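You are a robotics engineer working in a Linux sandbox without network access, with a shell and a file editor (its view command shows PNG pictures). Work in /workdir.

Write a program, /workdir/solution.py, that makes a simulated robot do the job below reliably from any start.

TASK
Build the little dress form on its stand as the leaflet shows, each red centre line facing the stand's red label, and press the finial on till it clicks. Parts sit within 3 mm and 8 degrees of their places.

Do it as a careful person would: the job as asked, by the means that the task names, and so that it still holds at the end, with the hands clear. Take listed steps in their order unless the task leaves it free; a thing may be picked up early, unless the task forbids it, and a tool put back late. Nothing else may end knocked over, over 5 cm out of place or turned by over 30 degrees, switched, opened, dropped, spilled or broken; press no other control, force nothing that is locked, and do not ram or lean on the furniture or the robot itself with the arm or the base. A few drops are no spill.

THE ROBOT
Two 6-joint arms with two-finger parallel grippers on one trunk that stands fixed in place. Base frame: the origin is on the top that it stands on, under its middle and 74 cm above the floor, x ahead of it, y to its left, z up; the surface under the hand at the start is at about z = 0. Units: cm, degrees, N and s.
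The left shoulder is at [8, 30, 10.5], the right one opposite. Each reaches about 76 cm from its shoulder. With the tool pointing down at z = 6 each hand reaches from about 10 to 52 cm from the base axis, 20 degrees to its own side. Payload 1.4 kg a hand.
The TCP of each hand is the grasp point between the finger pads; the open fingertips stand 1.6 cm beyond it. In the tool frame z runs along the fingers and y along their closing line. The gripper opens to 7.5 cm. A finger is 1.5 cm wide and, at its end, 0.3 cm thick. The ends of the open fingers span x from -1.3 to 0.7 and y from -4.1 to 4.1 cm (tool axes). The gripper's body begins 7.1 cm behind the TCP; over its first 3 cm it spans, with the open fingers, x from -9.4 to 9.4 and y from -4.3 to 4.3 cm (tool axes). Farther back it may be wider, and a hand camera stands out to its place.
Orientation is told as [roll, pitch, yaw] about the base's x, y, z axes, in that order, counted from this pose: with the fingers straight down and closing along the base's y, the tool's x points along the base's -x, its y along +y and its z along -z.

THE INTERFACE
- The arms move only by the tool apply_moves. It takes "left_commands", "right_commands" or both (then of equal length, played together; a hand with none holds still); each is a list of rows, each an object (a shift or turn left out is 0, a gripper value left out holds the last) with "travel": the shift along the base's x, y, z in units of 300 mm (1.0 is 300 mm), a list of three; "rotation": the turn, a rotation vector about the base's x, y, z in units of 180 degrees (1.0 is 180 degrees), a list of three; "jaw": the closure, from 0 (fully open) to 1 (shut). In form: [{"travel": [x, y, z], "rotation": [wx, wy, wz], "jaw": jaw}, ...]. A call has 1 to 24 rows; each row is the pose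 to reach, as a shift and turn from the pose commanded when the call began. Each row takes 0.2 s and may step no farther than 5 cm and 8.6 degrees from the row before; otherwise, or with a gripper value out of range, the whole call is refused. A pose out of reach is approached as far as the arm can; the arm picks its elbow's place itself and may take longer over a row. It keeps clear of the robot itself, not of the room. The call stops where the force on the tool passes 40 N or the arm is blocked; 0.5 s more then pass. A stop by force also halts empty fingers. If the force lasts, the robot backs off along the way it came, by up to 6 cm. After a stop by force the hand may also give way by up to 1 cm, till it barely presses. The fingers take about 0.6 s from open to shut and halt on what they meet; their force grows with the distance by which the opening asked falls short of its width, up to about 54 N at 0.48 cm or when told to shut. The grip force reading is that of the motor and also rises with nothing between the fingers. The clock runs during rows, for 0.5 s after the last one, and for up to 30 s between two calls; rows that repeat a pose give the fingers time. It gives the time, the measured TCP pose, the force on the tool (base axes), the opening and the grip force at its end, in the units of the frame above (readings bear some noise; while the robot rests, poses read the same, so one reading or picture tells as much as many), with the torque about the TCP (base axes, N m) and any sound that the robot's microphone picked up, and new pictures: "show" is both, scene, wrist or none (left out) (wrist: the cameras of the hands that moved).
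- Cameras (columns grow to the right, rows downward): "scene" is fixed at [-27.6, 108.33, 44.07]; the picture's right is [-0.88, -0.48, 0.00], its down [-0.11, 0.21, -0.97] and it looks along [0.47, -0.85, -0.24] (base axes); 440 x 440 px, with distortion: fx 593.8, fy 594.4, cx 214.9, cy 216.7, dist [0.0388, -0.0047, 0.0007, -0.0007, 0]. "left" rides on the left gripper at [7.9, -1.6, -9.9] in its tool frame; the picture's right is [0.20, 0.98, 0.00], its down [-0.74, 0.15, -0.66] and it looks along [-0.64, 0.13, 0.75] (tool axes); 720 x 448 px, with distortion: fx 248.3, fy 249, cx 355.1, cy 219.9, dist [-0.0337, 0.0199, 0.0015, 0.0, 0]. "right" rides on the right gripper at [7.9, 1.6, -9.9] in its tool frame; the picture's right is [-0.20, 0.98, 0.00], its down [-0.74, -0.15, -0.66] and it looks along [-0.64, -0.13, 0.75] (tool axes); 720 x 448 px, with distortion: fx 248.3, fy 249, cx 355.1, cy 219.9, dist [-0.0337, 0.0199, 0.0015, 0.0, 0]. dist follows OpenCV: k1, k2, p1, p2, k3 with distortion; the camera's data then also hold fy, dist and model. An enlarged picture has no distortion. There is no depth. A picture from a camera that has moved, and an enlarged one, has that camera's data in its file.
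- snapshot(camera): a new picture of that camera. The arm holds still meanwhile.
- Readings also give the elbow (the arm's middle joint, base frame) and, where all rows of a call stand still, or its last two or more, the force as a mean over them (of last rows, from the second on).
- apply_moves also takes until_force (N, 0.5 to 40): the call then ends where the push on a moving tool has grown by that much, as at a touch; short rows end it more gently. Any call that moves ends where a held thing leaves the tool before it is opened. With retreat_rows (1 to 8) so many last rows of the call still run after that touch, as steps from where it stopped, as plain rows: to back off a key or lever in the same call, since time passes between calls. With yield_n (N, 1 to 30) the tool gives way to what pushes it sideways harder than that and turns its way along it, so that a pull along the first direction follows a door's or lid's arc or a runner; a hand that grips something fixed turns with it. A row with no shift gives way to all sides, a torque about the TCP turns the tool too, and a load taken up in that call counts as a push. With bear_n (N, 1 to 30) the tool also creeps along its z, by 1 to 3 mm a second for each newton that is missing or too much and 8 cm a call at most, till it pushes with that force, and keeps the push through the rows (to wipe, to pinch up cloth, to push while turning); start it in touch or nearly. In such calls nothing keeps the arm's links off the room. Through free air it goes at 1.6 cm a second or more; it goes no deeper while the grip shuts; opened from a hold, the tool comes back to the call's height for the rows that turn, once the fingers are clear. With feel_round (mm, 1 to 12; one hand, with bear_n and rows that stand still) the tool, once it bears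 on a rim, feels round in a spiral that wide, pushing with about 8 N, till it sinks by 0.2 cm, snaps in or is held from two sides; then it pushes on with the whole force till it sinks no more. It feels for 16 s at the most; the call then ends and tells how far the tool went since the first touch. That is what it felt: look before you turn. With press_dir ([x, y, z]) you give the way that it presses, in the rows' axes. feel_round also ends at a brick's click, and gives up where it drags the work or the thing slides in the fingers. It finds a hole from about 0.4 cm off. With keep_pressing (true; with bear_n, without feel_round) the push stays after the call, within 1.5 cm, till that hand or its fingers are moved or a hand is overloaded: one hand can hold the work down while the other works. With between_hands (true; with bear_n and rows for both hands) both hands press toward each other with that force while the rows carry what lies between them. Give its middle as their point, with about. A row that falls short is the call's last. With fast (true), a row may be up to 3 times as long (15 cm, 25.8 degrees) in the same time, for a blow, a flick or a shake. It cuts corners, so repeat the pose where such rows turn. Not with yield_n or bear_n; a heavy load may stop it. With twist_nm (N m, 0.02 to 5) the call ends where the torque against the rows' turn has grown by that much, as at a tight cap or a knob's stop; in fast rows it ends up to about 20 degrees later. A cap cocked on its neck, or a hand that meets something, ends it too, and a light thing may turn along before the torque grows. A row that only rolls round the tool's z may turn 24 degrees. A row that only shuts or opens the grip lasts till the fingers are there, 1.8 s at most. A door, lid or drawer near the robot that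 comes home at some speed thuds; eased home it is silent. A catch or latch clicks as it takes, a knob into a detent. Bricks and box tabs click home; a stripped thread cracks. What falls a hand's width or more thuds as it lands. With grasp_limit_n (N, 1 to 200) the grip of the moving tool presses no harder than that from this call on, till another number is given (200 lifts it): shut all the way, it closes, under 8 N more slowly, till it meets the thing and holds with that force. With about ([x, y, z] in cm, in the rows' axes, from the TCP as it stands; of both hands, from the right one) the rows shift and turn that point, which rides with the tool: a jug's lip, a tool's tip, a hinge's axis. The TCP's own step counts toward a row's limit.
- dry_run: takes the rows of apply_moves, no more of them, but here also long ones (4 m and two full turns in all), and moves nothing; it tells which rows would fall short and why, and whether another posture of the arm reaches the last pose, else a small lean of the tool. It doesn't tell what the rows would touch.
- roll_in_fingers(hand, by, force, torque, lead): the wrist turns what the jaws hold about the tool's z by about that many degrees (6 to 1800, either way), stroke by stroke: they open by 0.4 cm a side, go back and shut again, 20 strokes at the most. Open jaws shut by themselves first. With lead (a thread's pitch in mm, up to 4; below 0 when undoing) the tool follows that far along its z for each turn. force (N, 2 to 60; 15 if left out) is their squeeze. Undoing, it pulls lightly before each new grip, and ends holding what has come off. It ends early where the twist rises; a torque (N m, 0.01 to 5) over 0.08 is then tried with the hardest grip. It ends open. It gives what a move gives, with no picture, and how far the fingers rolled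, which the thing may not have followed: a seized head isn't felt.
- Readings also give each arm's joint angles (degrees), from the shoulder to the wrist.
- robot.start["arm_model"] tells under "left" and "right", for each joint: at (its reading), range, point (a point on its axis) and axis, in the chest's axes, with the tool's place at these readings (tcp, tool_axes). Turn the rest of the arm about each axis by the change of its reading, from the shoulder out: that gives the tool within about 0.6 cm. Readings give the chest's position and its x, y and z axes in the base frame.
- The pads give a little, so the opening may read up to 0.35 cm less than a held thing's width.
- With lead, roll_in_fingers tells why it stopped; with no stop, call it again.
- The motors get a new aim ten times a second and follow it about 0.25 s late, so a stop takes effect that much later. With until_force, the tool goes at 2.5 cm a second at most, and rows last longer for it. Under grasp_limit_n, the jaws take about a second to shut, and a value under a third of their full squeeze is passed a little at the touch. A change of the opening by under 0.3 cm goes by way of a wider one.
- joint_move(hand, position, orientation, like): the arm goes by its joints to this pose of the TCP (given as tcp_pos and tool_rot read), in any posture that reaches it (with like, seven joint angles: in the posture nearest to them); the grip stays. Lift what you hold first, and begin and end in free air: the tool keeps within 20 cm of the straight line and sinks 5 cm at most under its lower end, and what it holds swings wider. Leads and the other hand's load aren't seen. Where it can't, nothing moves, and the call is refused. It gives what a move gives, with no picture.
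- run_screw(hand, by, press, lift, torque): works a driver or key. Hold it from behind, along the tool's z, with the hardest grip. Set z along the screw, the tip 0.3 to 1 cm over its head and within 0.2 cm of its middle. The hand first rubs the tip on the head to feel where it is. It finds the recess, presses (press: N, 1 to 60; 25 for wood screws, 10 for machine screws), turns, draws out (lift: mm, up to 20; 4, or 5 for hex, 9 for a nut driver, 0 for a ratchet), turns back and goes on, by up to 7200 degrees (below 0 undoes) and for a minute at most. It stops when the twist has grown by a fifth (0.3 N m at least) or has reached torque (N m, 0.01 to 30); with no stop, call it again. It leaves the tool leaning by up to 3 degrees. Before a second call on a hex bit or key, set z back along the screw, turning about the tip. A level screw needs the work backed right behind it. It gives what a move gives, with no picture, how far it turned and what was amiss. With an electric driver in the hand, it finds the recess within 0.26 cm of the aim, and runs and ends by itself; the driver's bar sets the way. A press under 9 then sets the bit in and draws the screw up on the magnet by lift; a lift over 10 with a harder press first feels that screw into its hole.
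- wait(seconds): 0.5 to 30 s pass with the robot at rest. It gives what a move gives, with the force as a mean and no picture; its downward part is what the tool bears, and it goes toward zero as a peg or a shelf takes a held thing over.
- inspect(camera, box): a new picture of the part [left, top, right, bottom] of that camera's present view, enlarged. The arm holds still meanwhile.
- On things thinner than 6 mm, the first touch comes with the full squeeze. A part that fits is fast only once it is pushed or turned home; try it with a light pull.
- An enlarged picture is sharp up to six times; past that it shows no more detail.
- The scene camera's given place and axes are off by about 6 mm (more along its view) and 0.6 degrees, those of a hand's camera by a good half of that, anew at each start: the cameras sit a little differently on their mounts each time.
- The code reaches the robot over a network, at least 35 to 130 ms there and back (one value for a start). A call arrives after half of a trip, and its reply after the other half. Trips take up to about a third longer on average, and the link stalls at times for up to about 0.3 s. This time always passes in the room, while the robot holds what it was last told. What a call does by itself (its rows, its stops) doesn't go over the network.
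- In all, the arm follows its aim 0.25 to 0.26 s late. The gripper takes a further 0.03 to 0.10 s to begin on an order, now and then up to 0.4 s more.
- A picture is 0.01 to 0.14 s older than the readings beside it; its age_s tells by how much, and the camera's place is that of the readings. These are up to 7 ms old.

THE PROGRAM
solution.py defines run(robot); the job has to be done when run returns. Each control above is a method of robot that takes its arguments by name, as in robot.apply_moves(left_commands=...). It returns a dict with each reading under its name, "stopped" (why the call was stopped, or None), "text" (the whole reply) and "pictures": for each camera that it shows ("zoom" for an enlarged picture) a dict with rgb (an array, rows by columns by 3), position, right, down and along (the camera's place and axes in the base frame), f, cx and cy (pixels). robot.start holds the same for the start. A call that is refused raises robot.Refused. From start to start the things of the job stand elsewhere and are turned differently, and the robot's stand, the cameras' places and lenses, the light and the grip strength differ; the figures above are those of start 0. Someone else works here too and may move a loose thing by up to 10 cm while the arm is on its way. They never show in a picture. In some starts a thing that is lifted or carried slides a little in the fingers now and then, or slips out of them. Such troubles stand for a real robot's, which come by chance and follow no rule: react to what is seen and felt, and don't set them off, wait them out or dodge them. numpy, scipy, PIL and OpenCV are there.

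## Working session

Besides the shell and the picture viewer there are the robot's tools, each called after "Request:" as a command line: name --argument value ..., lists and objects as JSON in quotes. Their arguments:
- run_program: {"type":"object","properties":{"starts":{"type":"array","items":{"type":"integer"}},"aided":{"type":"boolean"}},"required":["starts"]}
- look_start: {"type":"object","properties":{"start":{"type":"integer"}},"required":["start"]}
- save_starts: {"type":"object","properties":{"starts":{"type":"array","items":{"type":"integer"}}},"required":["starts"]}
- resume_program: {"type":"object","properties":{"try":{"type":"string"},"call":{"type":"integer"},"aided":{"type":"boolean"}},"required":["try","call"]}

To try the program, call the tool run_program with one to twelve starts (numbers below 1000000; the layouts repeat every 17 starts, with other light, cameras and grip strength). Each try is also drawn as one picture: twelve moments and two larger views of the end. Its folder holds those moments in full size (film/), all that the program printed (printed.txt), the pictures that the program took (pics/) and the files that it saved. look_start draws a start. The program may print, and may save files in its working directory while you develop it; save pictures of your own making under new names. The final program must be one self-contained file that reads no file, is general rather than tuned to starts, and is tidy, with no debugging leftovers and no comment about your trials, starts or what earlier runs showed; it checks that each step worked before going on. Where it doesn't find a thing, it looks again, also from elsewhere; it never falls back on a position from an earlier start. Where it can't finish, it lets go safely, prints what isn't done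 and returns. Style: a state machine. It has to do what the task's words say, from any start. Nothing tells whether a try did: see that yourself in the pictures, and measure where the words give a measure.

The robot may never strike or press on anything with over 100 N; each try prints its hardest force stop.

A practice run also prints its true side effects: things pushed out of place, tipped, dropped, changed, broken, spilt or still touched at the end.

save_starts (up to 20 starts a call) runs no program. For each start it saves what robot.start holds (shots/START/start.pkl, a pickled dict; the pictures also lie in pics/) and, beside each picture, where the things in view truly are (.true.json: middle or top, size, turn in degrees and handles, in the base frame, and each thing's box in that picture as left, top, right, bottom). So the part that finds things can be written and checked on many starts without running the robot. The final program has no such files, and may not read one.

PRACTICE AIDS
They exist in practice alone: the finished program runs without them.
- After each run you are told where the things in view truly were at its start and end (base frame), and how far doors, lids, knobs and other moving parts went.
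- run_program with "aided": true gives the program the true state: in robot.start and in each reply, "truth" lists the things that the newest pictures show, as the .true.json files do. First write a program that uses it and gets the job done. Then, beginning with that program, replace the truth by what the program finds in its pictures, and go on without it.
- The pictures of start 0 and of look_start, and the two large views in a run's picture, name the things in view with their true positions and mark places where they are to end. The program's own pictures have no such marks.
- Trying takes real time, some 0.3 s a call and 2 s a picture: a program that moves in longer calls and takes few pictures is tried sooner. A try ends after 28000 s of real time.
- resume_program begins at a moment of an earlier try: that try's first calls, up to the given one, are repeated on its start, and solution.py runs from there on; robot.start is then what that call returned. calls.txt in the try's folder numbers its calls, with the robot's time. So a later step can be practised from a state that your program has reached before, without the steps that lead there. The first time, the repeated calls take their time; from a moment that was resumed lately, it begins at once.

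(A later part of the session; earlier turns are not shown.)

```bash
cd /workdir && cat src/h_plan.py src/i_scout.py src/j_find.py
```

```text
# ---------------------------------------------------------------- choosing grips and viewpoints

SQUARE, ROUND = range(0, 360, 90), range(0, 360, 15)

# Where the fingers may take a part: from which height up to which, and the headings in the part's frame.
HOLDS = {
    'pole': (7.2, 9.5, SQUARE), 'cage': (1.5, 2.95, (0, 180)), 'hip': (5.74, 6.78, SQUARE), 'waist': (3.35, 4.39, SQUARE),
    'bust': (7.33, 8.4, SQUARE), 'arm': (3.2, 5.4, (0, 155, 167, 180, 193, 205)), 'neck': (0.9, 2.4, ROUND),
    'plate': (0.1, 0.8, ROUND), 'finial': (1.2, 2.6, ROUND),
}


class Joint:
    """How a part sits on another: its seat there, the height over the seat at which it enters, and its mouth."""

    def __init__(self, kind, base, seat, entry, mouth=(0, 0, 0), turns=(0,), play=0.04):
        self.kind, self.base, self.seat, self.entry = kind, base, seat, entry
        self.mouth, self.turns, self.play = np.array(mouth, float), turns, play
        self.hover = entry + 1.8 + (2.3 if kind == 'cage' else 0)

    def seats(self, base):
        return [base.pose @ self.seat @ pose(R=rz(turn)) for turn in self.turns]

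    def nearest_turn(self, base, at):
        turn = yaw_of(inverse(base.pose @ self.seat) @ at)
        return turn if self.turns is ROUND else min(self.turns, key=lambda option: abs(wrap(option - turn)))

    def nearest_seat(self, base, at):
        return base.pose @ self.seat @ pose(R=rz(self.nearest_turn(base, at)))

    def facing_front(self, base, at):
        """The same pose of a symmetric part, told with its front towards the front of the form."""
        return at @ pose(R=rz(-self.nearest_turn(base, at)))

    def offset(self, base, at):
        """How far the mouth is off sideways and over its seat, and by what angle the part is off."""
        seat = self.nearest_seat(base, at)
        miss = carry(inverse(seat) @ at, self.mouth) - self.mouth
        return np.hypot(*miss[:2]), miss[2], apart(at, seat)[1]


STEPS = [
    Joint('pole', 'stand', pose([0, 0, 1.39]), 2.56, turns=SQUARE),
    Joint('cage', 'pole', pose([0, 0, 4.6]), 2.76, (0, 0, 2.26), (0, 180)),
    Joint('hip', 'pole', pose([0, 0, 7.55]), 2.05),
    Joint('waist', 'hip', pose([0, 0, 5.63]), 1.18),
    Joint('bust', 'waist', pose([0, 0, 3.22]), 1.18),
    Joint('arm', 'bust', pose([6.37, 0, -0.63]), 1.17, (-1.7, 0, 4.63)),
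    Joint('arm', 'bust', pose([-6.37, 0, -0.63], rz(180)), 1.17, (-1.7, 0, 4.63)),
    Joint('neck', 'bust', pose([0, 0, 7.25]), 1.18),
    Joint('plate', 'neck', pose([0, 0, 2.41]), 1.47, turns=ROUND),
    Joint('finial', 'neck', pose([0, 0, 3.21]), 0.67, turns=ROUND),
]


@functools.lru_cache(maxsize=None)
def grips(kind):
    """Tool poses in the part's frame that hold it, with the part's width there and what speaks against each."""
    low, high, headings = HOLDS[kind]
    pad = np.array([(x, 0, z) for z in np.arange(1.6, -3, -0.1) for x in np.arange(FINGER_FRONT, -0.56 - 0.9 * (1.6 - z), -0.115)])
    skin = SHAPES[kind].skin
    level = skin[(skin[:, 2] > low) & (skin[:, 2] < high + 0.05) & ((skin[:, 0] > -1.2) | (kind != 'arm'))]
    found = []
    for heading, tilt in itertools.product(headings, range(-10, 61, 5)):
        touch = pad @ aim(0, tilt).T
        lowest = touch[:, 2].min()
        ahead = touch[touch[:, 2] < lowest + high - low, 0]
        middle = max(ahead.mean(), ahead.max() - 0.45) if kind == 'arm' else ahead.mean()
        at = pose(rz(heading) @ [-middle, 0, low - lowest], aim(heading, tilt))
        near = level[np.abs(level @ rz(heading)[:, 0]) < 1.25]
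        found.append((at, 2 * np.abs(near @ at[:3, 1]).max(), abs(tilt - 10) / 40 + (kind == 'arm') * (wrap(2 * heading) / 30) ** 2))
    return [np.array(column) for column in zip(*found)]


def lifted(T, height):
    raised = T.copy()
    raised[..., 2, 3] += height
    return raised


def opening_for(width):
    return min(FULL_GAP, width + 2.2)


def strain(arm, poses):
    """A rough cost of working at each of the poses; infinite where they are out of reach."""
    q = joints_for(arm.hand, poses) - arm.model.errors[:6]
    spare = joint_room(q)
    cost = np.maximum(0, 12 - spare) / 6 + np.maximum(0, 50 - q[..., 2]) / 20 + np.abs(q[..., 4] - 90) / 90
    return np.where(spare > 2, cost, np.inf)


def crowding(arm, poses, tower):
    """A rough cost of working close to the mast or to the half-built form, or of reaching past them."""
    foot = TURRET[:2] * [1, SIDE[arm.hand]]
    tip, camera, knuckle = ((poses @ point)[..., :2] for point in ([0, 0, 0, 1], [9, 0, -11, 1], [-HAND_OFFSET, 0, -HAND, 1]))
    points = np.stack([tip, camera] + [foot + (knuckle - foot) * t for t in (0.55, 0.7, 0.85, 1, 1.1)])
    to_mast, to_tower = (np.linalg.norm(points - place, axis=-1).min(0) for place in (0, tower[:2]))
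    return np.maximum(0, 12 - to_mast) / 3 + np.maximum(0, 15 - to_tower) * np.clip((tower[2] - 7) / 30, 0, 0.5)


class Leg:
    """One pick and place."""

    def __init__(self, arm, grip, width, goal, final):
        self.arm, self.grip, self.width, self.goal, self.final = arm, grip, width, goal, final


class Planner:
    def __init__(self, rig):
        self.rig, self.room = rig, rig.room

    def is_clear(self, arm, T, gap, margin=WORK_MARGIN, alone=True, **details):
        """Whether the arm reaches a pose with room to spare; alone, the other arm is taken to make way."""
        if not arm.can_reach(T):
            return False
        arms = self.room.arms
        self.room.arms = {} if alone else arms
        room = self.room.clearance(arm.hand, joints_for(arm.hand, T), gap, **details)
        self.room.arms = arms
        return room > margin

    @staticmethod
    def rise(part):
        """How far the hand goes up over a part that stands on the table."""
        return max(3.5, SHAPES[part.kind].skin[:, 2].max() - HOLDS[part.kind][0] + 1.7)

    def can_handle(self, arm, part, at, grip, width, rise):
        """Whether the open hand can come straight down on the part, were it at that pose."""
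        return (all(self.is_clear(arm, lifted(at @ grip, h), opening_for(width), ignore=[part]) for h in (0, rise / 2, rise))
                and all(self.is_clear(arm, lifted(at @ grip, h), width, 0.1 + 0.1 * h, ignore=[part]) for h in (0, 0.9, 1.8)))

    def next_leg(self, part, joint, seats, detour, shunned=()):
        """The best way to a seat, or at the extra cost of a detour, to a place on the board that leads there."""
        poses, widths, dislike = grips(part.kind)
        rise, arms = self.rise(part), list(self.rig.arms.values())
        yaws = [0] if joint.turns is ROUND else range(0, 360, 20)
        stops = np.array([pose([*spot, BOARD_TOP], rz(yaw)) for spot in self.free_spots(part) for yaw in yaws])
        places = np.array([part.pose, *seats, *stops])
        first_stop = 1 + len(seats)
        costs = np.zeros((len(places), 2, len(poses)), 'f4')
        for i, at in enumerate(places):
            work, seated = at @ poses, 0 < i < first_stop
            for a, arm in enumerate(arms):
                effort = np.maximum(strain(arm, work), strain(arm, lifted(work, joint.hover if seated else rise)))
                costs[i, a] = 2 * effort + dislike if seated else effort + crowding(arm, work, seats[0][:3, 3]) + dislike / 2
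        for arm, grip in shunned:
            costs[0, arms.index(arm), [apart(grip, other)[1] < 12 for other in poses]] += 6

        @functools.cache
        def works(i, a, g):
            return self.can_handle(arms[a], part, places[i], poses[g], widths[g], joint.hover if 0 < i < first_stop else rise)

        def best(table):
            return np.unravel_index(table.argmin(), table.shape)

        for _ in range(1500):
            placing, resting = costs[1:first_stop].min(0), costs[first_stop:]
            staged = (resting + costs[0]).min((1, 2)) + (resting + placing).min((1, 2))
            direct = (costs[0] + placing).min()
            if min(direct, staged.min()) == np.inf:
                break
            stop = 0 if direct <= staged.min() + detour else first_stop + staged.argmin()
            last = best(costs[stop] + placing)
            visits = [(1 + costs[(slice(1, first_stop), *last)].argmin(), *last), (stop, *last)]
            if stop:
                visits += [(i, *best(costs[0] + costs[stop])) for i in (stop, 0)]
            blocked = next((visit for visit in visits if not works(*visit)), None)
            if blocked is None:
                goal, a, g = visits[-2]
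                return Leg(arms[a], poses[g], widths[g], places[goal], not stop)
            costs[blocked] = np.inf
        return None

    def free_spots(self, part):
        """Places on the board with room round them."""
        spots = carry(self.room.board, [(x, y, 0) for x in np.arange(-14, 13, 5.0) for y in np.arange(-30, 31, 5.0)])
        reach = np.linalg.norm(part.shape.skin[:, :2], axis=1).max()
        points = np.concatenate([carry(thing.pose, thing.shape.skin[::4]) for thing in self.room.things if thing is not part])
        room = np.minimum(cdist(spots[:, :2], points[:, :2]).min(1), self.room.inside_board(spots) + 3) - reach
        return spots[room >= min(4.5, np.sort(room)[-15]), :2]

    @staticmethod
    def views_of(arm, target, distances, tilts=(5, 20, 35, 50, 65), angles=(28, 12)):
        """Tool poses from which the camera has the target in the free part of its picture."""
        turns = np.array([aim(heading, tilt) for heading in range(-180, 180, 15) for tilt in tilts])
        poses = []
        for distance, angle in itertools.product(distances, np.radians(angles)):
            seen = carry(arm.model.eye, distance * np.array([0, -np.sin(angle), np.cos(angle)]))
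            T = np.tile(np.eye(4), (len(turns), 1, 1))
            T[:, :3, :3], T[:, :3, 3] = turns, target - turns @ seen
            poses.append(T)
        return np.concatenate(poses)

    def viewpoints(self, arm, points, other_eye=None, holder=None, works=(), elevation=30, subjects=()):
        """Poses from which the arm sees the points well, across the other camera's view and clear of the holder."""
        target = points.mean(0)
        poses = self.views_of(arm, target, (19, 22, 26, 31, 38))
        rays = (poses @ arm.model.eye)[:, :3, 3] - target
        cost = strain(arm, poses) / 2 + np.linalg.norm(rays, axis=1) / 10
        cost += np.abs(np.degrees(np.arcsin(unit(rays)[:, 2])) - elevation) / 25
        cost += np.maximum(0, np.nan_to_num(joints_for(arm.hand, poses)[:, 0]) - 55) / 20
        if other_eye is not None:
            cost += 4 * (unit(rays[:, :2]) @ unit((other_eye - target)[:2])) ** 2
        screens = [thing for thing in self.room.things if thing not in subjects]
        screens += [holder.screen(False).moved(T) for T in works[:1]]
        found = []
        for i in np.argsort(cost)[:600]:
            if np.isinf(cost[i]) or sum(total < cost[i] for total, _ in found) >= 6:
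                break
            if (self.is_clear(arm, poses[i], arm.gap, TRAVEL_MARGIN + 0.4, above=OVER_PARTS - 1)
                    and self.spares(arm, poses[i], holder, works)):
                shot = Shot(arm.anchor.lens, poses[i] @ arm.model.eye, None, screens=[arm.screen(True).moved(poses[i])])
                found.append((cost[i] + 8 * (1 - shot.sees(points, screens).mean()), i))
        return [poses[i] for _, i in sorted(found)[:6]]

    def spares(self, arm, T, holder, works):
        """Whether the arm at T leaves the holder room at each of its poses."""
        empty = Room()
        empty.board = self.room.board
        empty.place_arm(arm.hand, joints_for(arm.hand, T), arm.gap)
        return all(empty.clearance(holder.hand, joints_for(holder.hand, work, 9), holder.gap, holder.load) > 1.0
                   for work in works)

# ---------------------------------------------------------------- looking round

def parked(hand):
    return pose([22, SIDE[hand] * 47, 24], aim(SIDE[hand] * 20, 30))


def lookout(hand):
    return pose([28, SIDE[hand] * 25, 21], aim(-SIDE[hand] * 50, 28))


def find_board(shots):
    """A rough pose of the board, from where the pictures show blue; None if there is too little."""
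    x, y = np.mgrid[-10:80, -75:76]
    cells = np.c_[x.ravel(), y.ravel(), np.full(x.size, BOARD_TOP)]
    votes = np.zeros(len(cells), 'f4')
    for shot in shots:
        seen = shot.sees(cells) & (np.linalg.norm(cells - shot.eye, axis=1) < 60)
        votes[seen] += np.where(sample(blueness(shot.lens), shot.project(cells[seen])) > 0.2, 1, -1)
    around = np.stack(np.mgrid[-44:45, -44:45], -1)
    best = (400, None)
    for yaw in range(-44, 45, 2):
        outside = (np.abs(around @ rz(yaw)[:2, :2]) - BOARD_HALF).max(-1)
        kernel = np.clip(-outside, -1, 1) * (outside < 4)
        score = cv2.filter2D(np.sign(votes).reshape(x.shape), -1, kernel, borderType=cv2.BORDER_CONSTANT)
        if score.max() > best[0]:
            best = (score.max(), pose(cells[score.argmax()] * [1, 1, 0], rz(yaw)))
    return best[1]


class Scout:
    """Takes pictures of a region of the table, each from where it adds most to those there are."""

    def __init__(self, planner, centre, radius, shots=()):
        self.planner, self.room, self.shots = planner, planner.room, list(shots)
        self.cells = self.room.table_cells(centre, radius, min(4.0, radius / 6)) + EZ
        self.seen = np.zeros((len(self.cells), 6))
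        self.tried = {hand: [] for hand in HANDS}
        for shot in self.shots:
            self.count(shot)

    def worth(self, eye):
        """How well a camera there would show each cell, and from which side."""
        rays = eye - self.cells
        distance = np.linalg.norm(rays, axis=-1)
        side = (np.arctan2(rays[..., 1], rays[..., 0]) * 3 / np.pi % 6).astype(int) % 6
        return np.minimum(33 / distance, 1) ** 3 * np.clip(3 * rays[..., 2] / distance - 1, 0, 1), side

    def count(self, shot):
        worth, side = self.worth(shot.eye)
        self.seen[np.arange(len(side)), side] += worth * shot.sees(self.cells, self.room.things)

    def gain(self, eye, seen):
        worth, side = self.worth(eye)
        need = np.exp(-0.7 * self.seen.sum(1, keepdims=True) - self.seen)
        return (worth * seen * need[np.arange(len(need)), side]).mean(-1)

    def options(self, arm):
        """Tool poses, the most promising first."""
        places = itertools.product((10, 18, 26, 34, 42), SIDE[arm.hand] * np.arange(-4, 53, 8), (17, 23))
        turns = [aim(heading, tilt) for heading in range(-180, 180, 20) for tilt in (5, 20, 35)]
        poses = np.array([pose(place, turn) for place in places for turn in turns])
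        most_strain, margin = (1.2, TRAVEL_MARGIN + 1) if len(arm.model.sightings) > 3 else (0.4, 3.9)
        poses = poses[strain(arm, poses) < most_strain]
        cameras = poses @ arm.model.eye
        C = (self.cells - cameras[:, None, :3, 3]) @ cameras[:, :3, :3]
        slope = C[..., :2] / np.maximum(C[..., 2:], 0.01)
        free = (np.abs(slope) < [1.35, 0.85]).all(-1) & ((slope[..., 1] < -0.05) | (np.abs(slope[..., 0]) > 0.85))
        gains = self.gain(cameras[:, None, :3, 3], free)
        found = []
        for i in np.argsort(-gains)[:300]:
            if sum(gain > 0.9 * gains[i] for gain, _ in found) >= 4:
                break
            if (all(sum(apart(poses[i], T)) > 12 for T in self.tried[arm.hand])
                    and self.planner.is_clear(arm, poses[i], arm.gap, margin, alone=False, above=OVER_PARTS + 2)):
                shot = arm.shot_of(arm.anchor.lens, cameras[i], None)
                shot.screens[1] = Balls(np.r_[MAST, self.room.arms[OTHER[arm.hand]][1], self.room.arms[arm.hand][1][:2]])
                found.append((self.gain(shot.eye, shot.sees(self.cells, self.room.things)), i))
        return [(gain, poses[i]) for gain, i in sorted(found, reverse=True)[:4]]

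    def look(self, arms):
        """One more picture, by whichever of the arms can show most; False if none gets anywhere."""
        self.planner.rig.update_room()
        options = sorted(((gain, arm, T) for arm in arms for gain, T in self.options(arm)), key=lambda option: -option[0])
        for _, arm, T in options:
            self.tried[arm.hand].append(T)
            if arm.travel(T, 1):
                self.planner.rig.pause()
                self.shots.append(arm.snapshot())
                self.count(self.shots[-1])
                return True
        return False

# ---------------------------------------------------------------- finding parts

def directions(count):
    z, around = np.linspace(-1, 1, count), 2.39996 * np.arange(count)
    return np.c_[np.sqrt(1 - z * z) * np.cos(around), np.sqrt(1 - z * z) * np.sin(around), z]


SIGHT_LINES = directions(200)

# The turns that a coarse search has to tell apart, for a part that stands upright.
SEARCH_TURNS = {
    'stand': range(0, 180, 15), 'holder': range(0, 90, 22), 'hip': range(0, 180, 15), 'bust': range(0, 360, 18),
    'waist': range(0, 180, 18), 'cage': range(0, 180, 15), 'arm': range(0, 360, 45), 'neck': (0, 90), 'finial': (0,),
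    'plate': (0,), 'pole': (0, 30, 60),
}


@functools.cache
def sketch(kind, line):
    """Some points of a part's outline as seen along one of the sight lines, and their normals."""
    P, N, _, _ = SHAPES[kind].outline(SHAPES[kind].middle + 30 * SIGHT_LINES[line])
    return np.stack([P, N])[:, np.linspace(0, len(P) - 1, 40).astype(int)].astype('f4')


@functools.cache
def attitudes(kind):
    """The ways, other than upright, in which a part can come to rest."""
    skin, downs = SHAPES[kind].skin - SHAPES[kind].middle, directions(1500)
    height = (skin @ downs.T).max(0)
    found = [-EZ]
    for i in np.argsort(height):
        if height[i] <= height[downs @ downs[i] > 0.97].min() + 0.01 and (found @ downs[i]).max() < 0.75:
            found.append(downs[i])
    return [turn_between(down, -EZ) if down[2] < 0.999 else rx(180) for down in found[1:]]


class EdgeMap:
    """For each pixel of a picture and each of eight directions, how far it is to an edge that runs so."""

    def __init__(self, shot):
        self.shot = shot
        r, g, b = np.moveaxis(shot.lens.tones(1.0), -1, 0)
        channels = np.dstack([(r + g + b) / 3, r - b, 1.4 * (r - g)])
        gx, gy = (cv2.Sobel(channels, cv2.CV_32F, *order) / 8 for order in ((1, 0), (0, 1)))
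        even, odd = (gx * gx - gy * gy).sum(-1), 2 * (gx * gy).sum(-1)
        strength, angle = np.hypot(even, odd) ** 0.5, np.arctan2(odd, even) / 2
        y, x = np.indices(r.shape, 'f4')
        beside = [cv2.remap(strength, x + s * np.cos(angle), y + s * np.sin(angle), cv2.INTER_LINEAR) for s in (-1, 1)]
        self.blue = cv2.erode((b - r > 0.2).astype('u1'), np.ones((5, 5), 'u1')) > 0
        edge = (strength >= np.maximum(*beside)) & (strength > max(0.018, 3.5 * np.median(strength))) & ~self.blue
        self.distance = np.array([cv2.distanceTransform((~edge | (np.cos(2 * angle - k * np.pi / 4) < 0.72)).astype('u1'), cv2.DIST_L2, 3)
                                  for k in range(8)])
        coarse = np.c_[x[::4, ::4].ravel(), y[::4, ::4].ravel()]
        free = shot.sees(carry(shot.pose, 24 * shot.lens.rays(coarse.astype(float))))
        self.free = cv2.resize(free.reshape(x[::4, ::4].shape).astype('u1'), r.shape[::-1], interpolation=cv2.INTER_NEAREST) > 0

    def look_up(self, C):
        """Rows and columns of points in the camera's frame, and whether the picture shows them."""
        uv = self.shot.lens.pixels(C)
        u, v = np.moveaxis(np.clip(uv + 0.5, 0, self.shot.lens.size - 1).astype(int), -1, 0)
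        return v, u, self.free[v, u] & (C[..., 2] > 1)

    def is_bare(self, P):
        """Whether the picture shows the points, and no edge anywhere near them."""
        C = carry(inverse(self.shot.pose), P)
        v, u, shown = self.look_up(C)
        reach = 3.2 * self.shot.lens.f[0] / np.maximum(C[:, 2], 1)
        around = cv2.distanceTransform(self.free.astype('u1'), cv2.DIST_L2, 3)[v, u]
        return shown & (self.distance[:, v, u].min(0) > reach) & (around > reach)

    def match(self, kind, poses, tolerance):
        """For each pose, how much of the outline lies on edges, and how much of it the picture shows."""
        local = (inverse(self.shot.pose) @ poses).astype('f4')
        R, middle = local[:, :3, :3], local[:, :3, :3] @ SHAPES[kind].middle + local[:, :3, 3]
        near = self.shot.lens.shows(self.shot.lens.pixels(middle), -10) & (np.linalg.norm(middle, axis=1) < 58) & (middle[:, 2] > 4)
        hits, total = np.zeros((2, len(poses)))
        if near.any():
            lines, index = np.unique((-(middle[near, None] @ R[near])[:, 0] @ SIGHT_LINES.T).argmax(1), return_inverse=True)
            turned_sketch = np.array([sketch(kind, line) for line in lines])[index] @ R[near, None].swapaxes(-1, -2)
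            C, N = turned_sketch[:, 0] + local[near, None, :3, 3], turned_sketch[:, 1]
            v, u, shown = self.look_up(C)
            way = np.round(np.arctan2(N[..., 1], N[..., 0]) * 8 / np.pi).astype(int) % 8
            miss = self.distance[way, v, u] * C[..., 2] / self.shot.lens.f[0] / tolerance
            hits[near], total[near] = (np.maximum(0, 1 - miss * miss) * shown).mean(1), shown.mean(1)
        return hits, total


def resting(room, kind, turn, places):
    """Poses of a part that is turned so and rests at each of the places, leaning where it is on the board's edge."""
    skin = (SHAPES[kind].skin - SHAPES[kind].middle) @ turn.T
    foot = skin[skin[:, 2] < skin[:, 2].min() + 0.3, :2]
    local = (places - room.board[:3, 3]) @ room.board[:3, :2]
    beyond = np.abs(local) - BOARD_HALF
    outward = (np.sign(local) * (beyond == beyond.max(1, keepdims=True))) @ room.board[:2, :2].T
    beyond, extent = beyond.max(1), foot @ outward.T
    lean = np.where((beyond > 0) & (beyond < -extent.min(0) - 0.1), BOARD_TOP / np.maximum(beyond + extent.max(0), 1.8), 0)
    R = Rotation.from_rotvec(np.cross(EZ, np.c_[outward, 0 * lean]) * lean[:, None]).as_matrix()
    poses = np.tile(np.eye(4), (len(places), 1, 1))
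    poses[:, :3, :3] = R @ turn
    poses[:, :3, 3] = np.c_[places[:, :2], np.where(beyond > 0, lean * extent.max(0), BOARD_TOP)]
    poses[:, :3, 3] -= R @ (turn @ SHAPES[kind].middle + skin[:, 2].min() * EZ)
    return poses


def loose_doubt(room, thing, turn, shift):
    """How far off a loose part may be; it can only lean where it lies on its side or near the board's edge."""
    foot = carry(thing.pose, thing.shape.skin[thing.shape.skin[:, 2] < 0.3])
    inside = room.inside_board(foot)
    if lean_of(thing.pose) < 3 and (inside.min() > -0.5 * np.ptp(inside) + 0.8 or inside.max() < -0.8):
        return spread([0.25, 0.25, turn], [shift, shift, 0.04])
    return spread([max(3, turn / 3)] * 2 + [turn], [shift, shift, 0.25])


def red_line(thing, shots, others):
    """How strongly the pictures speak for the red mark where the thing's pose has it: over 0 for, under 0 against."""
    values = [trace.support()[trace.paint == RED] - 0.35 for trace in trace_all([thing], shots, others, 0.1)]
    return sum(value.sum() for value in values)


class Finder:
    """Searches pictures for parts round a place on the table."""

    def __init__(self, room, centre, radius):
        self.room, self.maps = room, []
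        self.cells = room.table_cells(centre, radius, 1.0)

    def add(self, shot):
        self.maps.append(EdgeMap(shot))
        self.cells = self.cells[~self.maps[-1].is_bare(self.cells + EZ)]

    def score(self, kind, poses, tolerance):
        hits, total = np.sum([edges.match(kind, poses, tolerance) for edges in self.maps], 0)
        return hits / (total + 0.8)

    def proposals(self, kind, turns, count):
        """The poses, well apart, at which the part's outline lies best on the edges."""
        cells = self.cells
        for thing in self.room.things:
            if (thing.kind, kind) != ('holder', 'pole') and thing.pose[2, 3] < 4:
                cells = cells[thing.gap(cells + 0.6 * EZ) > 0.3]
        if not len(cells):
            return []
        scores = np.array([self.score(kind, resting(self.room, kind, turn, cells), 1.0) for turn in turns])
        steps = np.array(list(itertools.product((-0.5, 0, 0.5), (-0.5, 0, 0.5), [0])))
        found = []
        for _ in range(4 * count):
            i, j = np.unravel_index(scores.argmax(), scores.shape)
            alike = [np.trace(turn.T @ turns[i]) > 2.3 for turn in turns]
            scores[np.ix_(alike, np.linalg.norm(cells - cells[j], axis=1) < 1.9)] = 0
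            poses = np.concatenate([resting(self.room, kind, rz(d) @ turns[i], cells[j] + steps) for d in (-7, 0, 7)])
            fine = self.score(kind, poses, 0.5)
            found.append((fine.max(), poses[fine.argmax()]))
        return [at for score, at in sorted(found, key=lambda item: -item[0])[:count] if score > 0.2]

    def views(self, thing):
        """The pictures that show the thing best."""
        points = carry(thing.pose, thing.shape.skin[::10])
        worth = [edges.shot.sees(points, self.room.things).mean() / np.linalg.norm(edges.shot.eye - thing.middle) for edges in self.maps]
        return [self.maps[i].shot for i in np.argsort(worth)[::-1][:6] if worth[i] > 0.006]

    def verified(self, kind, at):
        """The part fitted from that pose on, and how far the pictures bear it out."""
        thing = Thing(kind, SHAPES[kind], at)
        shots = self.views(thing)
        for reaches in ((0.7, 0.4), (0.25, 0.15)):
            thing.doubt = loose_doubt(self.room, thing, 12, 0.6)
            fit([thing], shots, self.room.things, reaches, cameras=False)
        values = [trace.support() for trace in trace_all([thing], shots, self.room.things, 0.1)]
        return thing, sum(value.mean() for value in values) / (len(values) + 0.5)

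    def find(self, kind, upright=True):
        """The best supported part of that kind which isn't known yet, with its support."""
        turns = [rz(yaw) for yaw in SEARCH_TURNS[kind]]
        if not upright:
            turns = [rz(yaw) @ turn for turn in attitudes(kind) for yaw in range(0, 360, 20)]
        starts = self.proposals(kind, turns, 3)
        starts += [thing.pose for thing in self.room.things if (thing.kind, kind) == ('holder', 'pole')]
        return sorted((self.verified(kind, at) for at in starts), key=lambda item: -item[1])
```

```bash
cd /workdir && cat xlib.py e5.py e6.py viz.py t22.py fake.py t16.py; grep -n "def pick" -A75 runs/015_start3/solution.py | tail -90
```

```text
import pickle,time,io,os
np.set_printoptions(precision=2,suppress=True,linewidth=200)
NAMES=dict(hip='hip',waist='waist',bust='bust',neck='neck s',arm='arm',plate='plate',finial='finial',pole='pole',stand='small form',cage='cage')
def kind_of(t):
    for k,n in NAMES.items():
        if n in t['name']: return k
def truth_pose(kind,t):
    off=dict(arm=[.33,0,0],hip=[0,-.13,0],bust=[0,.22,0]).get(kind,[0,0,0])
    return pose(np.r_[t['centre'][:2],max(t['foot_top_z'][0],.6) if t['foot_top_z'][0]>.3 else 0]+rz(t['yaw'])@off,rz(t['yaw']))
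_gs=gripper_shape
def gripper_shape(*a):
    s=_gs(*a); s.key=a; return s
def show(T): return '%s yaw %.1f lean %.1f'%(T[:3,3],yaw_of(T),lean_of(T))
KNOWN={'stopped','text','clock','chest position','chest axes','pictures','arm_model','truth'}|{h+'_'+k for h in HANDS for k in ('tcp_pos','tool_rot','force','wrist_torque','finger_gap','grasp_force','joint angles','elbow')}
CALLS=[]; T0=time.time()
class Counter:
    def __init__(self,robot,n=0): self.r=robot; self.n=n; self.start=robot.start; self.Refused=robot.Refused; self.last={}
    def __getattr__(self,name):
        f=getattr(self.r,name)
        def g(**k):
            self.n+=1; t=time.time(); rep=f(**k); self.last=rep; CALLS.append((self.n,name,k,{x:v for x,v in rep.items() if x not in ('pictures','text','arm_model')},time.time()-t))
            extra=[x for x in rep if x not in KNOWN and not any(w in x for w in ('mean force','joints allow','taken','cx and cy'))]
            if extra: print('   [%d] extra'%self.n,{x:rep[x] for x in extra})
            if rep.get('stopped'): print('   [%d] stopped:'%self.n,rep['stopped'])
            return rep
        return g
def unpack_lens(png,f,centre,dist):
    return Lens(dict(rgb=cv2.imdecode(png,1),f=f[0],fy=f[1],cx=centre[0],cy=centre[1],dist=dist))
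def save(path,obj,robot=None):
    G={id(v):k for k,v in globals().items() if isinstance(v,type) and getattr(v,'__module__',None)==Thing.__module__}
    G.update({id(ROUND):'ROUND',id(SQUARE):'SQUARE'})
    S={id(v):k for k,v in SHAPES.items()}; J={id(v):k for k,v in enumerate(STEPS)}
    class Pk(pickle.Pickler):
        def persistent_id(self,o):
            if robot is not None and o is robot: return ('robot',)
            if id(o) in G: return ('g',G[id(o)])
            if id(o) in S: return ('s',S[id(o)])
            if id(o) in J: return ('j',J[id(o)])
            if isinstance(o,Shape) and hasattr(o,'key'): return ('k',o.key)
            if isinstance(o,Lens):
                if not hasattr(o,'png'): o.png=cv2.imencode('.png',o.rgb)[1]
                return ('l',(o.png,o.f,o.centre,o.distortion))
    with open(path,'wb') as f: Pk(f).dump(obj)
def load(path,robot=None):
    lenses={}
    class Un(pickle.Unpickler):
        def persistent_load(self,p):
            if p[0]=='l':
                if id(p[1][0]) not in lenses: lenses[id(p[1][0])]=unpack_lens(*p[1])
                return lenses[id(p[1][0])]
            return robot if p[0]=='robot' else globals()[p[1]] if p[0]=='g' else SHAPES[p[1]] if p[0]=='s' else STEPS[p[1]] if p[0]=='j' else gripper_shape(*p[1])
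    return Un(open(path,'rb')).load()
RESUME='/workdir/runs/014_start3/state_s5_336.pkl'
def run(robot):
    try: body(Counter(robot))
    finally: dump()
LAST=[]
def F(rig,a): return np.array(rig.readings[a.hand+'_force'])
def look(rig,a,o,joint,base,tag,reaches=(.5,.2,.1)):
    rig.pause(); held=a.carried(); room=rig.room
    hp=carry(held.pose,held.shape.skin[::5]); bp=carry(base.pose,base.shape.skin[::5]); mouth=carry(held.pose,joint.mouth)
    pts=np.r_[hp,bp[np.linalg.norm(bp-mouth,axis=1)<7+joint.hover/2]]
    Z=[a.zoom(pts),o.zoom(pts)]; LAST[:]=Z
    held.doubt=spread(1.5,.15); b=base.moved(base.pose,spread([.3,.3,1],[.08,.08,.03]))
    for z in Z: z.doubt=z.doubt+spread(.1,.05)
    keep(tag,[held,b],Z,[t for t in room.things if t is not base])
    others=[t for t in room.things if t is not base]
    fit([held,b],Z,others,reaches); d=difference(b.pose,base.pose); base.pose=b.pose
    true=Z[0].pose@inverse(a.model.eye); new=inverse(true)@held.pose; dl=difference(new,a.load.pose); a.load.pose=new
    seat=joint.nearest_seat(base,held.pose); e=difference(held.pose,seat); 
    print('  look',tag,'miss',carry(held.pose,joint.mouth)-carry(seat,joint.mouth),'ang',np.degrees(e[:3]),'| load',np.degrees(dl[:3]),dl[3:],'base',np.degrees(d[:3]),d[3:],'sup %.2f/%d %.2f/%d'%(*support(held,Z,others+[b]),*support(b,Z,others+[held])),'F',F(rig,a))
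    bias=a.tool@inverse(true)
    return held,lambda h: bias@lifted(seat,h)@inverse(a.load.pose)
def body(robot):
    rig,built,k0=load_state(RESUME,robot); rig.note(robot.start)
    P=Planner(rig); room=rig.room
    for k in range(k0,len(STEPS)):
        save_state('s%d'%k,(rig,built,k),robot)
        joint=STEPS[k]; base=built[joint.base]
        part=[t for t in room.things if t.kind==joint.kind and t not in built.values()][0]
        detour=4
        while True:
            t0=time.process_time(); leg=P.next_leg(part,joint,joint.seats(base),detour); detour=99; a=leg.arm; o=rig.arms[OTHER[a.hand]]
            print(joint.kind,a.hand,'grip',show(leg.grip),'final',leg.final,show(leg.goal),'%.1f s'%(time.process_time()-t0))
            if apart(o.tool,PARK(o.hand))[0]>3: o.travel(PARK(o.hand))
            if not pick(rig,P,part,leg): continue
            if leg.final: break
            G=leg.goal@inverse(a.load.pose)
            assert a.travel(lifted(G,P.rise(part))); a.slide(lifted(G,-.1),.5,until_force=15)
            part.pose=a.carried().pose; part.pose=pose([*part.pose[:2,3],.6],rz(yaw_of(part.pose)))
            a.open_to(opening_for(leg.width)); a.load=None; a.slide(lifted(a.tool,P.rise(part))); room.things.append(part)
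        G=leg.goal@inverse(a.load.pose); H=lifted(G,joint.hover)
        assert a.travel(H)
        held=a.carried(); room.things.append(held)
        hp=carry(lifted(leg.goal,joint.entry+.5),held.shape.skin[::7]); bp=carry(base.pose,base.shape.skin[::7]); mouth=carry(lifted(leg.goal,joint.entry),joint.mouth)
        pts=np.r_[hp,bp]; pts=pts[np.linalg.norm(pts-mouth,axis=1)<5]
        t0=time.process_time()
        VV=P.viewpoints(o,pts,carry(H,a.model.eye[:3,3]),a,[H,G,lifted(G,joint.hover+2)],15,[held,*built.values()])
        V=next(V for V in VV if o.travel(V,1))
        print(' view',show(V),carry(V,o.model.eye[:3,3])-mouth,'own',carry(H,a.model.eye[:3,3])-mouth,'%.1f s'%(time.process_time()-t0))
        room.things.remove(held)
        rig.pause(); o.snapshot(); a.snapshot()
        held,goal=look(rig,a,o,joint,base,'hover',(.8,.4,.2,.1))
        assert support(held,LAST,[])[0]>.3
        def rel(): return difference(a.tool,goal(0))[3:]
        a.slide(goal(rel()[2]),.4); print('   level',rel())
        a.slide(goal(joint.entry+.8),.4); print('   lower',rel(),F(rig,a))
        assert rel()[2]<joint.entry+1.2
        for i in range(4):
            for j in range(3):
                a.slide(goal(joint.entry+.35),.3); print('   settle',rel(),F(rig,a))
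                if np.hypot(*rel()[:2])<.05 or rel()[2]>joint.entry+.75: break
            if i==0:
                held,goal=look(rig,a,o,joint,base,'near')
                if joint.offset(base,held.pose)[0]>.06: a.slide(goal(joint.entry+.25),.3); print('   settle',rel())
            for j in range(2):
                st=a.slide(goal(joint.entry-.35),.1,until_force=12); print('   peck',st,rel(),'F',F(rig,a))
                if rel()[2]<joint.entry-.2 or F(rig,a)[2]>3: break
            held,goal=look(rig,a,o,joint,base,'in'); miss,hh,ang=joint.offset(base,held.pose)
            if hh<joint.entry-.15 or joint.kind=='finial': break
            print('  blocked'); a.slide(lifted(a.tool,1.0),.3); held,goal=look(rig,a,o,joint,base,'back')
        else: raise Trouble('stuck')
        if joint.kind=='finial': save_state('fin',(rig,built,k),robot)
        for h in (joint.entry/3,0.05):
            st=a.slide(goal(h),.15,until_force=12); print('  down to %.2f'%h,st,rel(),'F',F(rig,a))
        for h in (-.15,)+((-.2,-.2,-.2,-.2,-.3,-.3) if joint.kind=='finial' else ()):
            st=a.slide(goal(h),.15,until_force=20); print('  down to %.2f'%h,st,rel(),'F',F(rig,a))
            if 'click' in str(robot.last.get('heard')): break
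        held,goal=look(rig,a,o,joint,base,'seated')
        a.slide(lifted(a.tool,.1),.1); print('  eased',rel(),F(rig,a))
        a.open_to(opening_for(leg.width)); a.load=None; part.pose=joint.facing_front(base,held.pose); room.things.append(part); built[joint.kind+('2' if k==6 else '')]=part
        a.slide(lifted(a.tool,joint.hover),.8); rig.pause()
        pts=np.r_[carry(part.pose,part.shape.skin[::5]),mouth[None]-[0,0,3]]; Z=[a.zoom(pts),o.zoom(pts)]
        part.doubt=spread(2,.2); b=base.moved(base.pose,spread([.3,.3,1],[.08,.08,.03])); others=[t for t in room.things if t is not base]; keep('after',[part,b],Z,[t for t in others if t is not part]); fit([part,b],Z,others); base.pose=b.pose
        print(' after',np.round(joint.offset(base,part.pose),2),show(part.pose),support(part,Z,room.things),tr(rig,joint.kind),tr(rig,'stand'),tr(rig,'pole'))
        assert support(part,Z,room.things)[0]>.3
        o.travel(PARK(o.hand))
    a.travel(PARK(a.hand))
def run(robot):
    robot=Counter(robot); rig=Rig(robot); room=rig.room; P=Planner(rig); arms=list(rig.arms.values()); shots=[]
    for a in arms:
        pic=robot.start['pictures'][a.hand]
        print(a.hand,'fingers',a.find_fingers(Lens(pic)),difference(a.model.eye,a.model.mount)[3:])
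        shots.append((a,a.snapshot(pic)))
    for a in arms:
        q=a.motors; up=joints_for(a.hand,lifted(a.tool@pose(R=ry(-22)),6))
        a.follow([q,up,joints_for(a.hand,lookout(a.hand))]); rig.pause(); shots.append((a,a.snapshot()))
    room.board=find_board([s for _,s in shots]); print('board',show(room.board),time.process_time())
    for a,s in shots[::-1]: a.locate(s); print(a.hand,s.located,time.process_time())
    rig.recentre([s for _,s in shots]); print('board',show(room.board))
    scout=Scout(P,room.board[:3,3],50,[s for _,s in shots])
    for a in arms:
        a.other.travel(parked(a.other.hand))
        for i in range(6):
            if scout.look([a]): shots.append((a,scout.shots[-1])); print(a.hand,show(a.tool),scout.shots[-1].located,'%.1f'%time.process_time())
    for a,s in shots:
        if not s.located: a.locate(s); print('again',s.located)
    rig.recentre([s for _,s in shots]); print('board',show(room.board),np.percentile(scout.seen.sum(1),[0,2,10,50]))
    for a in arms: print(a.model.errors,a.grey)
    truth={}
    for c in [(0,0,0,robot.start)]+CALLS:
        for t in c[3].get('truth') or []: truth[(t['name'],tuple(np.round(np.array(t['centre'])/2)))]=t
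    save('survey.pkl',(rig,[s for _,s in shots],list(truth.values())),robot)
    print([t['centre'] for t in truth.values() if 'board' in t['name']],len(truth),'real %.0f'%(time.time()-T0),'calls',robot.n,{n:round(np.mean([c[4] for c in CALLS if c[1]==n]),2) for n in {c[1] for c in CALLS}})
from dev import *
exec(open('/workdir/xlib.py').read())
from mont import mont
def draw(shot,things,others=(),zoom=1,col=None):
    im=np.ascontiguousarray(shot.lens.rgb[...,::-1])
    if zoom!=1: im=cv2.resize(im,None,fx=zoom,fy=zoom,interpolation=cv2.INTER_CUBIC)
    for tr in trace_all(things,[shot],others,0.1):
        for u,s in zip(shot.project(tr.P),tr.support()):
            u=(u+.5)*zoom-.5
            cv2.circle(im,(int(u[0]*16),int(u[1]*16)),12,col or ((0,255,0) if s>.4 else (255,0,255)),-1,cv2.LINE_AA,4)
    return im
def survey(n):
    rig,shots,truth=load(sorted(glob.glob('/workdir/runs/*_start%d/survey.pkl'%n))[-1])
    b=[t for t in truth if 'board' in t['name']][0]; W=rig.room.board@inverse(pose(b['centre'][:2]+[0]))
    return rig,shots,truth,W
from viz import *
for n in map(int,sys.argv[1:]):
    rig,shots,truth,W=survey(n); room=rig.room; t0=time.process_time()
    F=Finder(room,room.board[:3,3],56); n0=len(F.cells)
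    for s in shots: F.add(s)
    print('start',n,n0,len(F.cells),'%.1f s'%(time.process_time()-t0))
    for kind in ['stand','holder','hip','bust','waist','cage','pole','arm','arm','neck','finial','plate']:
        t0=time.process_time(); R=F.find(kind)
        if not R or R[0][1]<.45: print('   up',[round(s,2) for _,s in R]); R=F.find(kind,False)
        th,s=R[0]; T=inverse(W)@th.pose; m=carry(T,th.shape.middle)
        tt=min([t for t in truth if kind_of(t)==kind.replace('holder','pole')],key=lambda t:np.linalg.norm(t['centre']-m))
        V=F.views(th); flip=th.moved(th.pose@pose(R=rz(180)))
        print(' ',kind.ljust(7),'%.2f'%s,[(round(float(x),2),round(float(np.linalg.norm(t.middle-th.middle)),1)) for t,x in R[1:]],m-tt['centre'],'yaw %.0f/%.0f lean %.1f/%.0f'%(yaw_of(T),tt['yaw'],lean_of(T),tt['tilt']),len(V),'red %.0f %.0f'%(red_line(th,V,room.things),red_line(flip,V,room.things)),'%.1f s'%(time.process_time()-t0))
        if s>.45: room.things.append(th)
from dev import *
import json
class Fake:
    """kinematic stand-in for planning tests"""
    def __init__(self,n):
        st=pickle.load(open('/workdir/shots/%d/start.pkl'%n,'rb')); self.start=st; self.rd={k:v for k,v in st.items()}
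        T={}
        for c in ['scene','left','right']:
            for t in json.load(open(f'/workdir/shots/{n}/pics/000_{c}.true.json'))['things']: T[(t['name'],tuple(t['centre']))]=t
        self.truth=list(T.values()); self.clock=0; self.n=0
    def apply_moves(self,**k):
        self.n+=1
        for h in HANDS:
            rows=k.get(h+'_commands')
            if not rows: continue
            T0=read_pose(self.rd,h); prev=np.zeros(6); assert len(rows)<=24
            for r in rows:
                d=np.r_[np.array(r.get('rotation',[0,0,0]))*np.pi,np.array(r.get('travel',[0,0,0]))*30]
                dd=apart(nudged(T0,d),nudged(T0,prev)); assert dd[0]<=5 and dd[1]<=8.6,dd; prev=d
                q=joints_for(h,nudged(T0,d),9)
                if joint_room(q)<0: print('   !! joint limit',q)
                if 'jaw' in r: self.rd[h+'_finger_gap']=7.5*(1-r['jaw'])
            T=nudged(T0,prev); self.rd[h+'_tcp_pos']=T[:3,3].tolist(); self.rd[h+'_tool_rot']=Rotation.from_matrix(T[:3,:3]@FINGERS_DOWN).as_euler('xyz',degrees=True).tolist()
            self.clock+=.2*len(rows)+.5
        return dict(self.rd,stopped=None)
    def wait(self,seconds): self.n+=1; return dict(self.rd,stopped=None)
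    def snapshot(self,camera): self.n+=1; return dict(self.rd,stopped=None)
    Refused=Exception
from fake import *
exec(open('xlib.py').read())
def dbg(a,T):
    q0,q1=a.motors,joints_for(a.hand,T); return q0,q1,np.array([room.clearance(a.hand,q,a.gap,a.load) for q in (q0,cruising(a.hand,q0,a.gap,a.load),cruising(a.hand,q1,a.gap,a.load),q1)])
for n in map(int,sys.argv[1:]):
    robot=Fake(n); rig=Rig(robot); room=rig.room; T=robot.truth; t00=time.process_time()
    room.board=pose([t['centre'][:2]+[0] for t in T if 'board' in t['name']][0])
    for t in T:
        k=kind_of(t)
        if k: room.things.append(Thing(k,SHAPES[k],truth_pose(k,t)))
        if k=='pole': room.things.append(Thing('holder',SHAPES['holder'],truth_pose(k,t)))
    for h,a in rig.arms.items():
        a.anchor=(Lens(robot.start['pictures'][h]),); a.slide(lifted(a.tool@pose(R=ry(-20)),5),3); assert a.travel(PARK(h))
    P=Planner(rig); built={'stand':[t for t in room.things if t.kind=='stand'][0]}; print('--- start',n,room.board[1,3])
    ideal={'stand':built['stand'].pose}; todo=[]; free=list(room.things)
    for k,joint in enumerate(STEPS):
        seat=ideal[joint.base]@joint.seat; ideal[joint.kind]=seat
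        c=sorted([t for t in free if t.kind==joint.kind],key=lambda t:np.linalg.norm(t.pose[:2,3]-seat[:2,3]-[0,(seat[1,3]-ideal['stand'][1,3])*9]))
        if c: free.remove(c[0])
        todo.append((k,joint,c[:1],None))
    todo=[(k,j,c,ideal[j.base]@j.seat) for k,j,c,_ in todo if k>=4 and c and np.linalg.norm(c[0].pose[:2,3]-ideal['stand'][:2,3])<14.5]+todo
    for k,joint,c,early in todo:
        base=built.get(joint.base)
        if not c: c=[Thing(joint.kind,SHAPES[joint.kind],pose([*P.free_spots(Thing('',SHAPES[joint.kind],None))[0],.6]))]; room.things+=c; print('   (invented)')
        part=c[0]; msg=joint.kind.ljust(7); t0=time.process_time(); ok=False
        for legs in range(4):
            leg=P.next_leg(part,joint,joint.seats(base) if early is None else [early@pose(R=rz(t)) for t in joint.turns],-99 if early is not None else 4 if legs==0 else 99)
            if leg is None: msg+=' NO LEG %s'%part.pose[:3,3]; break
            a=leg.arm; o=rig.arms[OTHER[a.hand]]; msg+=' %s tilt %d'%(a.hand[0],180-lean_of(leg.grip)+.5)
            if not o.travel(PARK(o.hand)): msg+=' NOPARK'
            a.open_to(opening_for(leg.width)); G=part.pose@leg.grip
            if not a.travel(lifted(G,P.rise(part))): msg+=' NO WAY TO PICK %s %s %s'%dbg(a,lifted(G,P.rise(part))); break
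            a.slide(G); a.open_to(leg.width); room.things.remove(part); a.load=part.moved(inverse(leg.grip)); a.slide(lifted(G,P.rise(part)))
            G=leg.goal@leg.grip; H=lifted(G,joint.hover if leg.final else P.rise(part))
            if not a.travel(H): msg+=' NO WAY TO PLACE %s %s %s'%dbg(a,H); room.things.append(part); a.load=None; break
            if leg.final:
                held=a.carried(); room.things.append(held)
                hp=carry(lifted(leg.goal,joint.entry+.5),held.shape.skin[::7]); bp=carry(base.pose,base.shape.skin[::7]); mouth=carry(lifted(leg.goal,joint.entry),joint.mouth)
                pts=np.r_[hp,bp]; pts=pts[np.linalg.norm(pts-mouth,axis=1)<5]; own=carry(H,a.model.eye[:3,3])
                VV=P.viewpoints(o,pts,own,a,[H,G,lifted(G,joint.hover+2)],15,[held,*built.values()])
                i=next((i for i,V in enumerate(VV) if o.travel(V,1)),None); room.things.remove(held)
                if i is None: msg+=' NO VIEW %d'%len(VV)
                else:
                    r=carry(VV[i],o.model.eye[:3,3])-mouth; w=own-mouth; msg+=' view#%d d %.0f el %.0f cross %.0f ownel %.0f'%(i,np.linalg.norm(r),np.degrees(np.arcsin(unit(r)[2])),np.degrees(np.arccos(unit(r[:2])@unit(w[:2]))),np.degrees(np.arcsin(unit(w)[2])))
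            a.slide(G); a.open_to(opening_for(leg.width)); a.load=None; part.pose=leg.goal; room.things.append(part); a.slide(H)
            if leg.final: ok=True; part.pose=joint.facing_front(base,part.pose); break
            msg+=' ->(%.0f,%.0f)'%tuple(part.pose[:2,3])
            if early is not None: break
        if early is not None: print('   early',msg,'%.1f s'%(time.process_time()-t0)); continue
        if not ok: part.pose=joint.seats(base)[0]
        built[joint.kind+('2' if k==6 else '')]=part
        print('  ',msg,'%.1f s'%(time.process_time()-t0))
    print('  clock %.0f calls %d cpu %.0f'%(robot.clock,robot.n,time.process_time()-t00))
445-        N *= np.where((N * (self.first + self.second)[seen]).sum(1) < 0, -1, 1)[:, None]
446-        return self.points[seen], N, np.minimum(a, b)[seen] < 0.06
447-
448-
449-def joined(creases):
450-    return Creases(*(np.concatenate([getattr(c, name) for c in creases])
451-                     for name in ('points', 'tangents', 'first', 'second')), creases[0].paint)
452-
453-
454-class Block:
455-    """A convex solid."""
456-
457-    def __init__(self, corners, paint, drawn=None):
--
1481:def pick(rig,P,part,leg):
1482-    a=leg.arm; rise=P.rise(part)
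1483-    a.open_to(opening_for(leg.width)); assert a.travel(lifted(part.pose@leg.grip,rise)); rig.pause()
1484-    s=a.snapshot(); z=a.zoom(carry(part.pose,part.shape.skin))
1485-    part.doubt=spread([.05,.05,3] if part.kind!='pole' else [1,1,3],[.3,.3,.02]); keep('pre',[part],[s,z],[t for t in rig.room.things if t is not part])
1486-    fit([part],[z],rig.room.things); print(' pre',part.kind,show(part.pose),support(part,[z],rig.room.things),tr(rig,part.kind))
1487-    if support(part,[z],rig.room.things)[0]<.35:
1488-        part.pose=min((truth_pose(part.kind,t) for t in rig.readings['truth'] if kind_of(t)==part.kind),key=lambda T:apart(T,part.pose)[0]); print(' MOVED',show(part.pose)); return False
1489-    G=a.tool@inverse(z.pose@inverse(a.model.eye))@part.pose@leg.grip
1490-    a.slide(lifted(G,1.2)); a.settle(lifted(G,1.2),.1); a.slide(G,.6); a.settle(G,.06)
1491-    print(' at',difference(a.tool,G)[3:],rig.readings[a.hand+'_force'])
1492-    a.open_to(0); print(' gap',a.gap,leg.width,rig.readings[a.hand+'_grasp_force'],rig.readings[a.hand+'_force'])
1493-    rig.room.things.remove(part); a.load=part.moved(inverse(leg.grip)); a.slide(lifted(a.tool,rise),1.0)
1494-    print(' lifted gap',a.gap,rig.readings[a.hand+'_force']); return True
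1495-
1496-import io,os
1497-class Counter:
1498-    def __init__(self,robot,n=0): self.r=robot; self.n=n; self.start=robot.start; self.Refused=robot.Refused; self.last={}
1499-    def __getattr__(self,name):
1500-        f=getattr(self.r,name)
1501-        def g(**k):
1502-            self.n+=1; rep=f(**k); self.last=rep; CALLS.append((self.n,name,k,{x:v for x,v in rep.items() if x not in ('pictures','text','arm_model')}))
1503-            extra=[x for x in rep if x not in KNOWN and not any(w in x for w in ('mean force','joints allow','taken','cx and cy'))]
1504-            if extra: print('   [%d] extra'%self.n,{x:rep[x] for x in extra})
1505-            if rep.get('stopped'): print('   [%d] stopped:'%self.n,rep['stopped'])
1506-            return rep
1507-        return g
1508-KNOWN={'stopped','text','clock','chest position','chest axes','pictures','arm_model','truth'}|{h+'_'+k for h in HANDS for k in ('tcp_pos','tool_rot','force','wrist_torque','finger_gap','grasp_force','joint angles','elbow')}
1509-def save_state(name,obj,robot):
1510-    G={id(v):k for k,v in globals().items() if isinstance(v,type) and getattr(v,'__module__',None)==Thing.__module__}
1511-    G.update({id(ROUND):'ROUND',id(SQUARE):'SQUARE'})
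1512-    S={id(v):k for k,v in SHAPES.items()}; J={id(v):k for k,v in enumerate(STEPS)}
1513-    class Pk(pickle.Pickler):
1514-        def persistent_id(self,o):
1515-            if o is robot: return ('robot',)
1516-            if id(o) in G: return ('g',G[id(o)])
1517-            if id(o) in S: return ('s',S[id(o)])
1518-            if id(o) in J: return ('j',J[id(o)])
1519-            if isinstance(o,Shape) and hasattr(o,'key'): return ('k',o.key)
1520-            if isinstance(o,Lens): o.blurred={}
1521-    with open('state_%s_%d.pkl'%(name,robot.n),'wb') as f: Pk(f).dump((robot.n,obj))
1522-    print('== state',name,'call',robot.n,'clock',robot.last.get('clock'),'real %.0f'%(time.time()-T0),'cpu %.0f'%time.process_time())
1523-T0=time.time()
1524-def load_state(path,robot):
1525-    class Un(pickle.Unpickler):
1526-        def persistent_load(self,p): return robot if p[0]=='robot' else globals()[p[1]] if p[0]=='g' else SHAPES[p[1]] if p[0]=='s' else STEPS[p[1]] if p[0]=='j' else gripper_shape(*p[1])
1527-    n,obj=Un(open(path,'rb')).load()
1528-    if robot is not None: robot.n=n
1529-    return obj
1530-RESUME='/workdir/runs/014_start3/state_s5_336.pkl'
1531-def run(robot):
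1532-    try: body(Counter(robot))
1533-    finally: dump()
1534-LAST=[]
1535-def F(rig,a): return np.array(rig.readings[a.hand+'_force'])
1536-def look(rig,a,o,joint,base,tag,reaches=(.5,.2,.1)):
1537-    rig.pause(); held=a.carried(); room=rig.room
1538-    hp=carry(held.pose,held.shape.skin[::5]); bp=carry(base.pose,base.shape.skin[::5]); mouth=carry(held.pose,joint.mouth)
1539-    pts=np.r_[hp,bp[np.linalg.norm(bp-mouth,axis=1)<7+joint.hover/2]]
1540-    Z=[a.zoom(pts),o.zoom(pts)]; LAST[:]=Z
1541-    held.doubt=spread(1.5,.15); b=base.moved(base.pose,spread([.3,.3,1],[.08,.08,.03]))
1542-    for z in Z: z.doubt=z.doubt+spread(.1,.05)
1543-    keep(tag,[held,b],Z,[t for t in room.things if t is not base])
1544-    others=[t for t in room.things if t is not base]
1545-    fit([held,b],Z,others,reaches); d=difference(b.pose,base.pose); base.pose=b.pose
1546-    true=Z[0].pose@inverse(a.model.eye); new=inverse(true)@held.pose; dl=difference(new,a.load.pose); a.load.pose=new
1547-    seat=joint.nearest_seat(base,held.pose); e=difference(held.pose,seat); 
1548-    print('  look',tag,'miss',carry(held.pose,joint.mouth)-carry(seat,joint.mouth),'ang',np.degrees(e[:3]),'| load',np.degrees(dl[:3]),dl[3:],'base',np.degrees(d[:3]),d[3:],'sup %.2f/%d %.2f/%d'%(*support(held,Z,others+[b]),*support(b,Z,others+[held])),'F',F(rig,a))
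1549-    bias=a.tool@inverse(true)
1550-    return held,lambda h: bias@lifted(seat,h)@inverse(a.load.pose)
1551-def body(robot):
1552-    rig,built,k0=load_state(RESUME,robot); rig.note(robot.start)
1553-    P=Planner(rig); room=rig.room
1554-    for k in range(k0,len(STEPS)):
1555-        save_state('s%d'%k,(rig,built,k),robot)
1556-        joint=STEPS[k]; base=built[joint.base]
```

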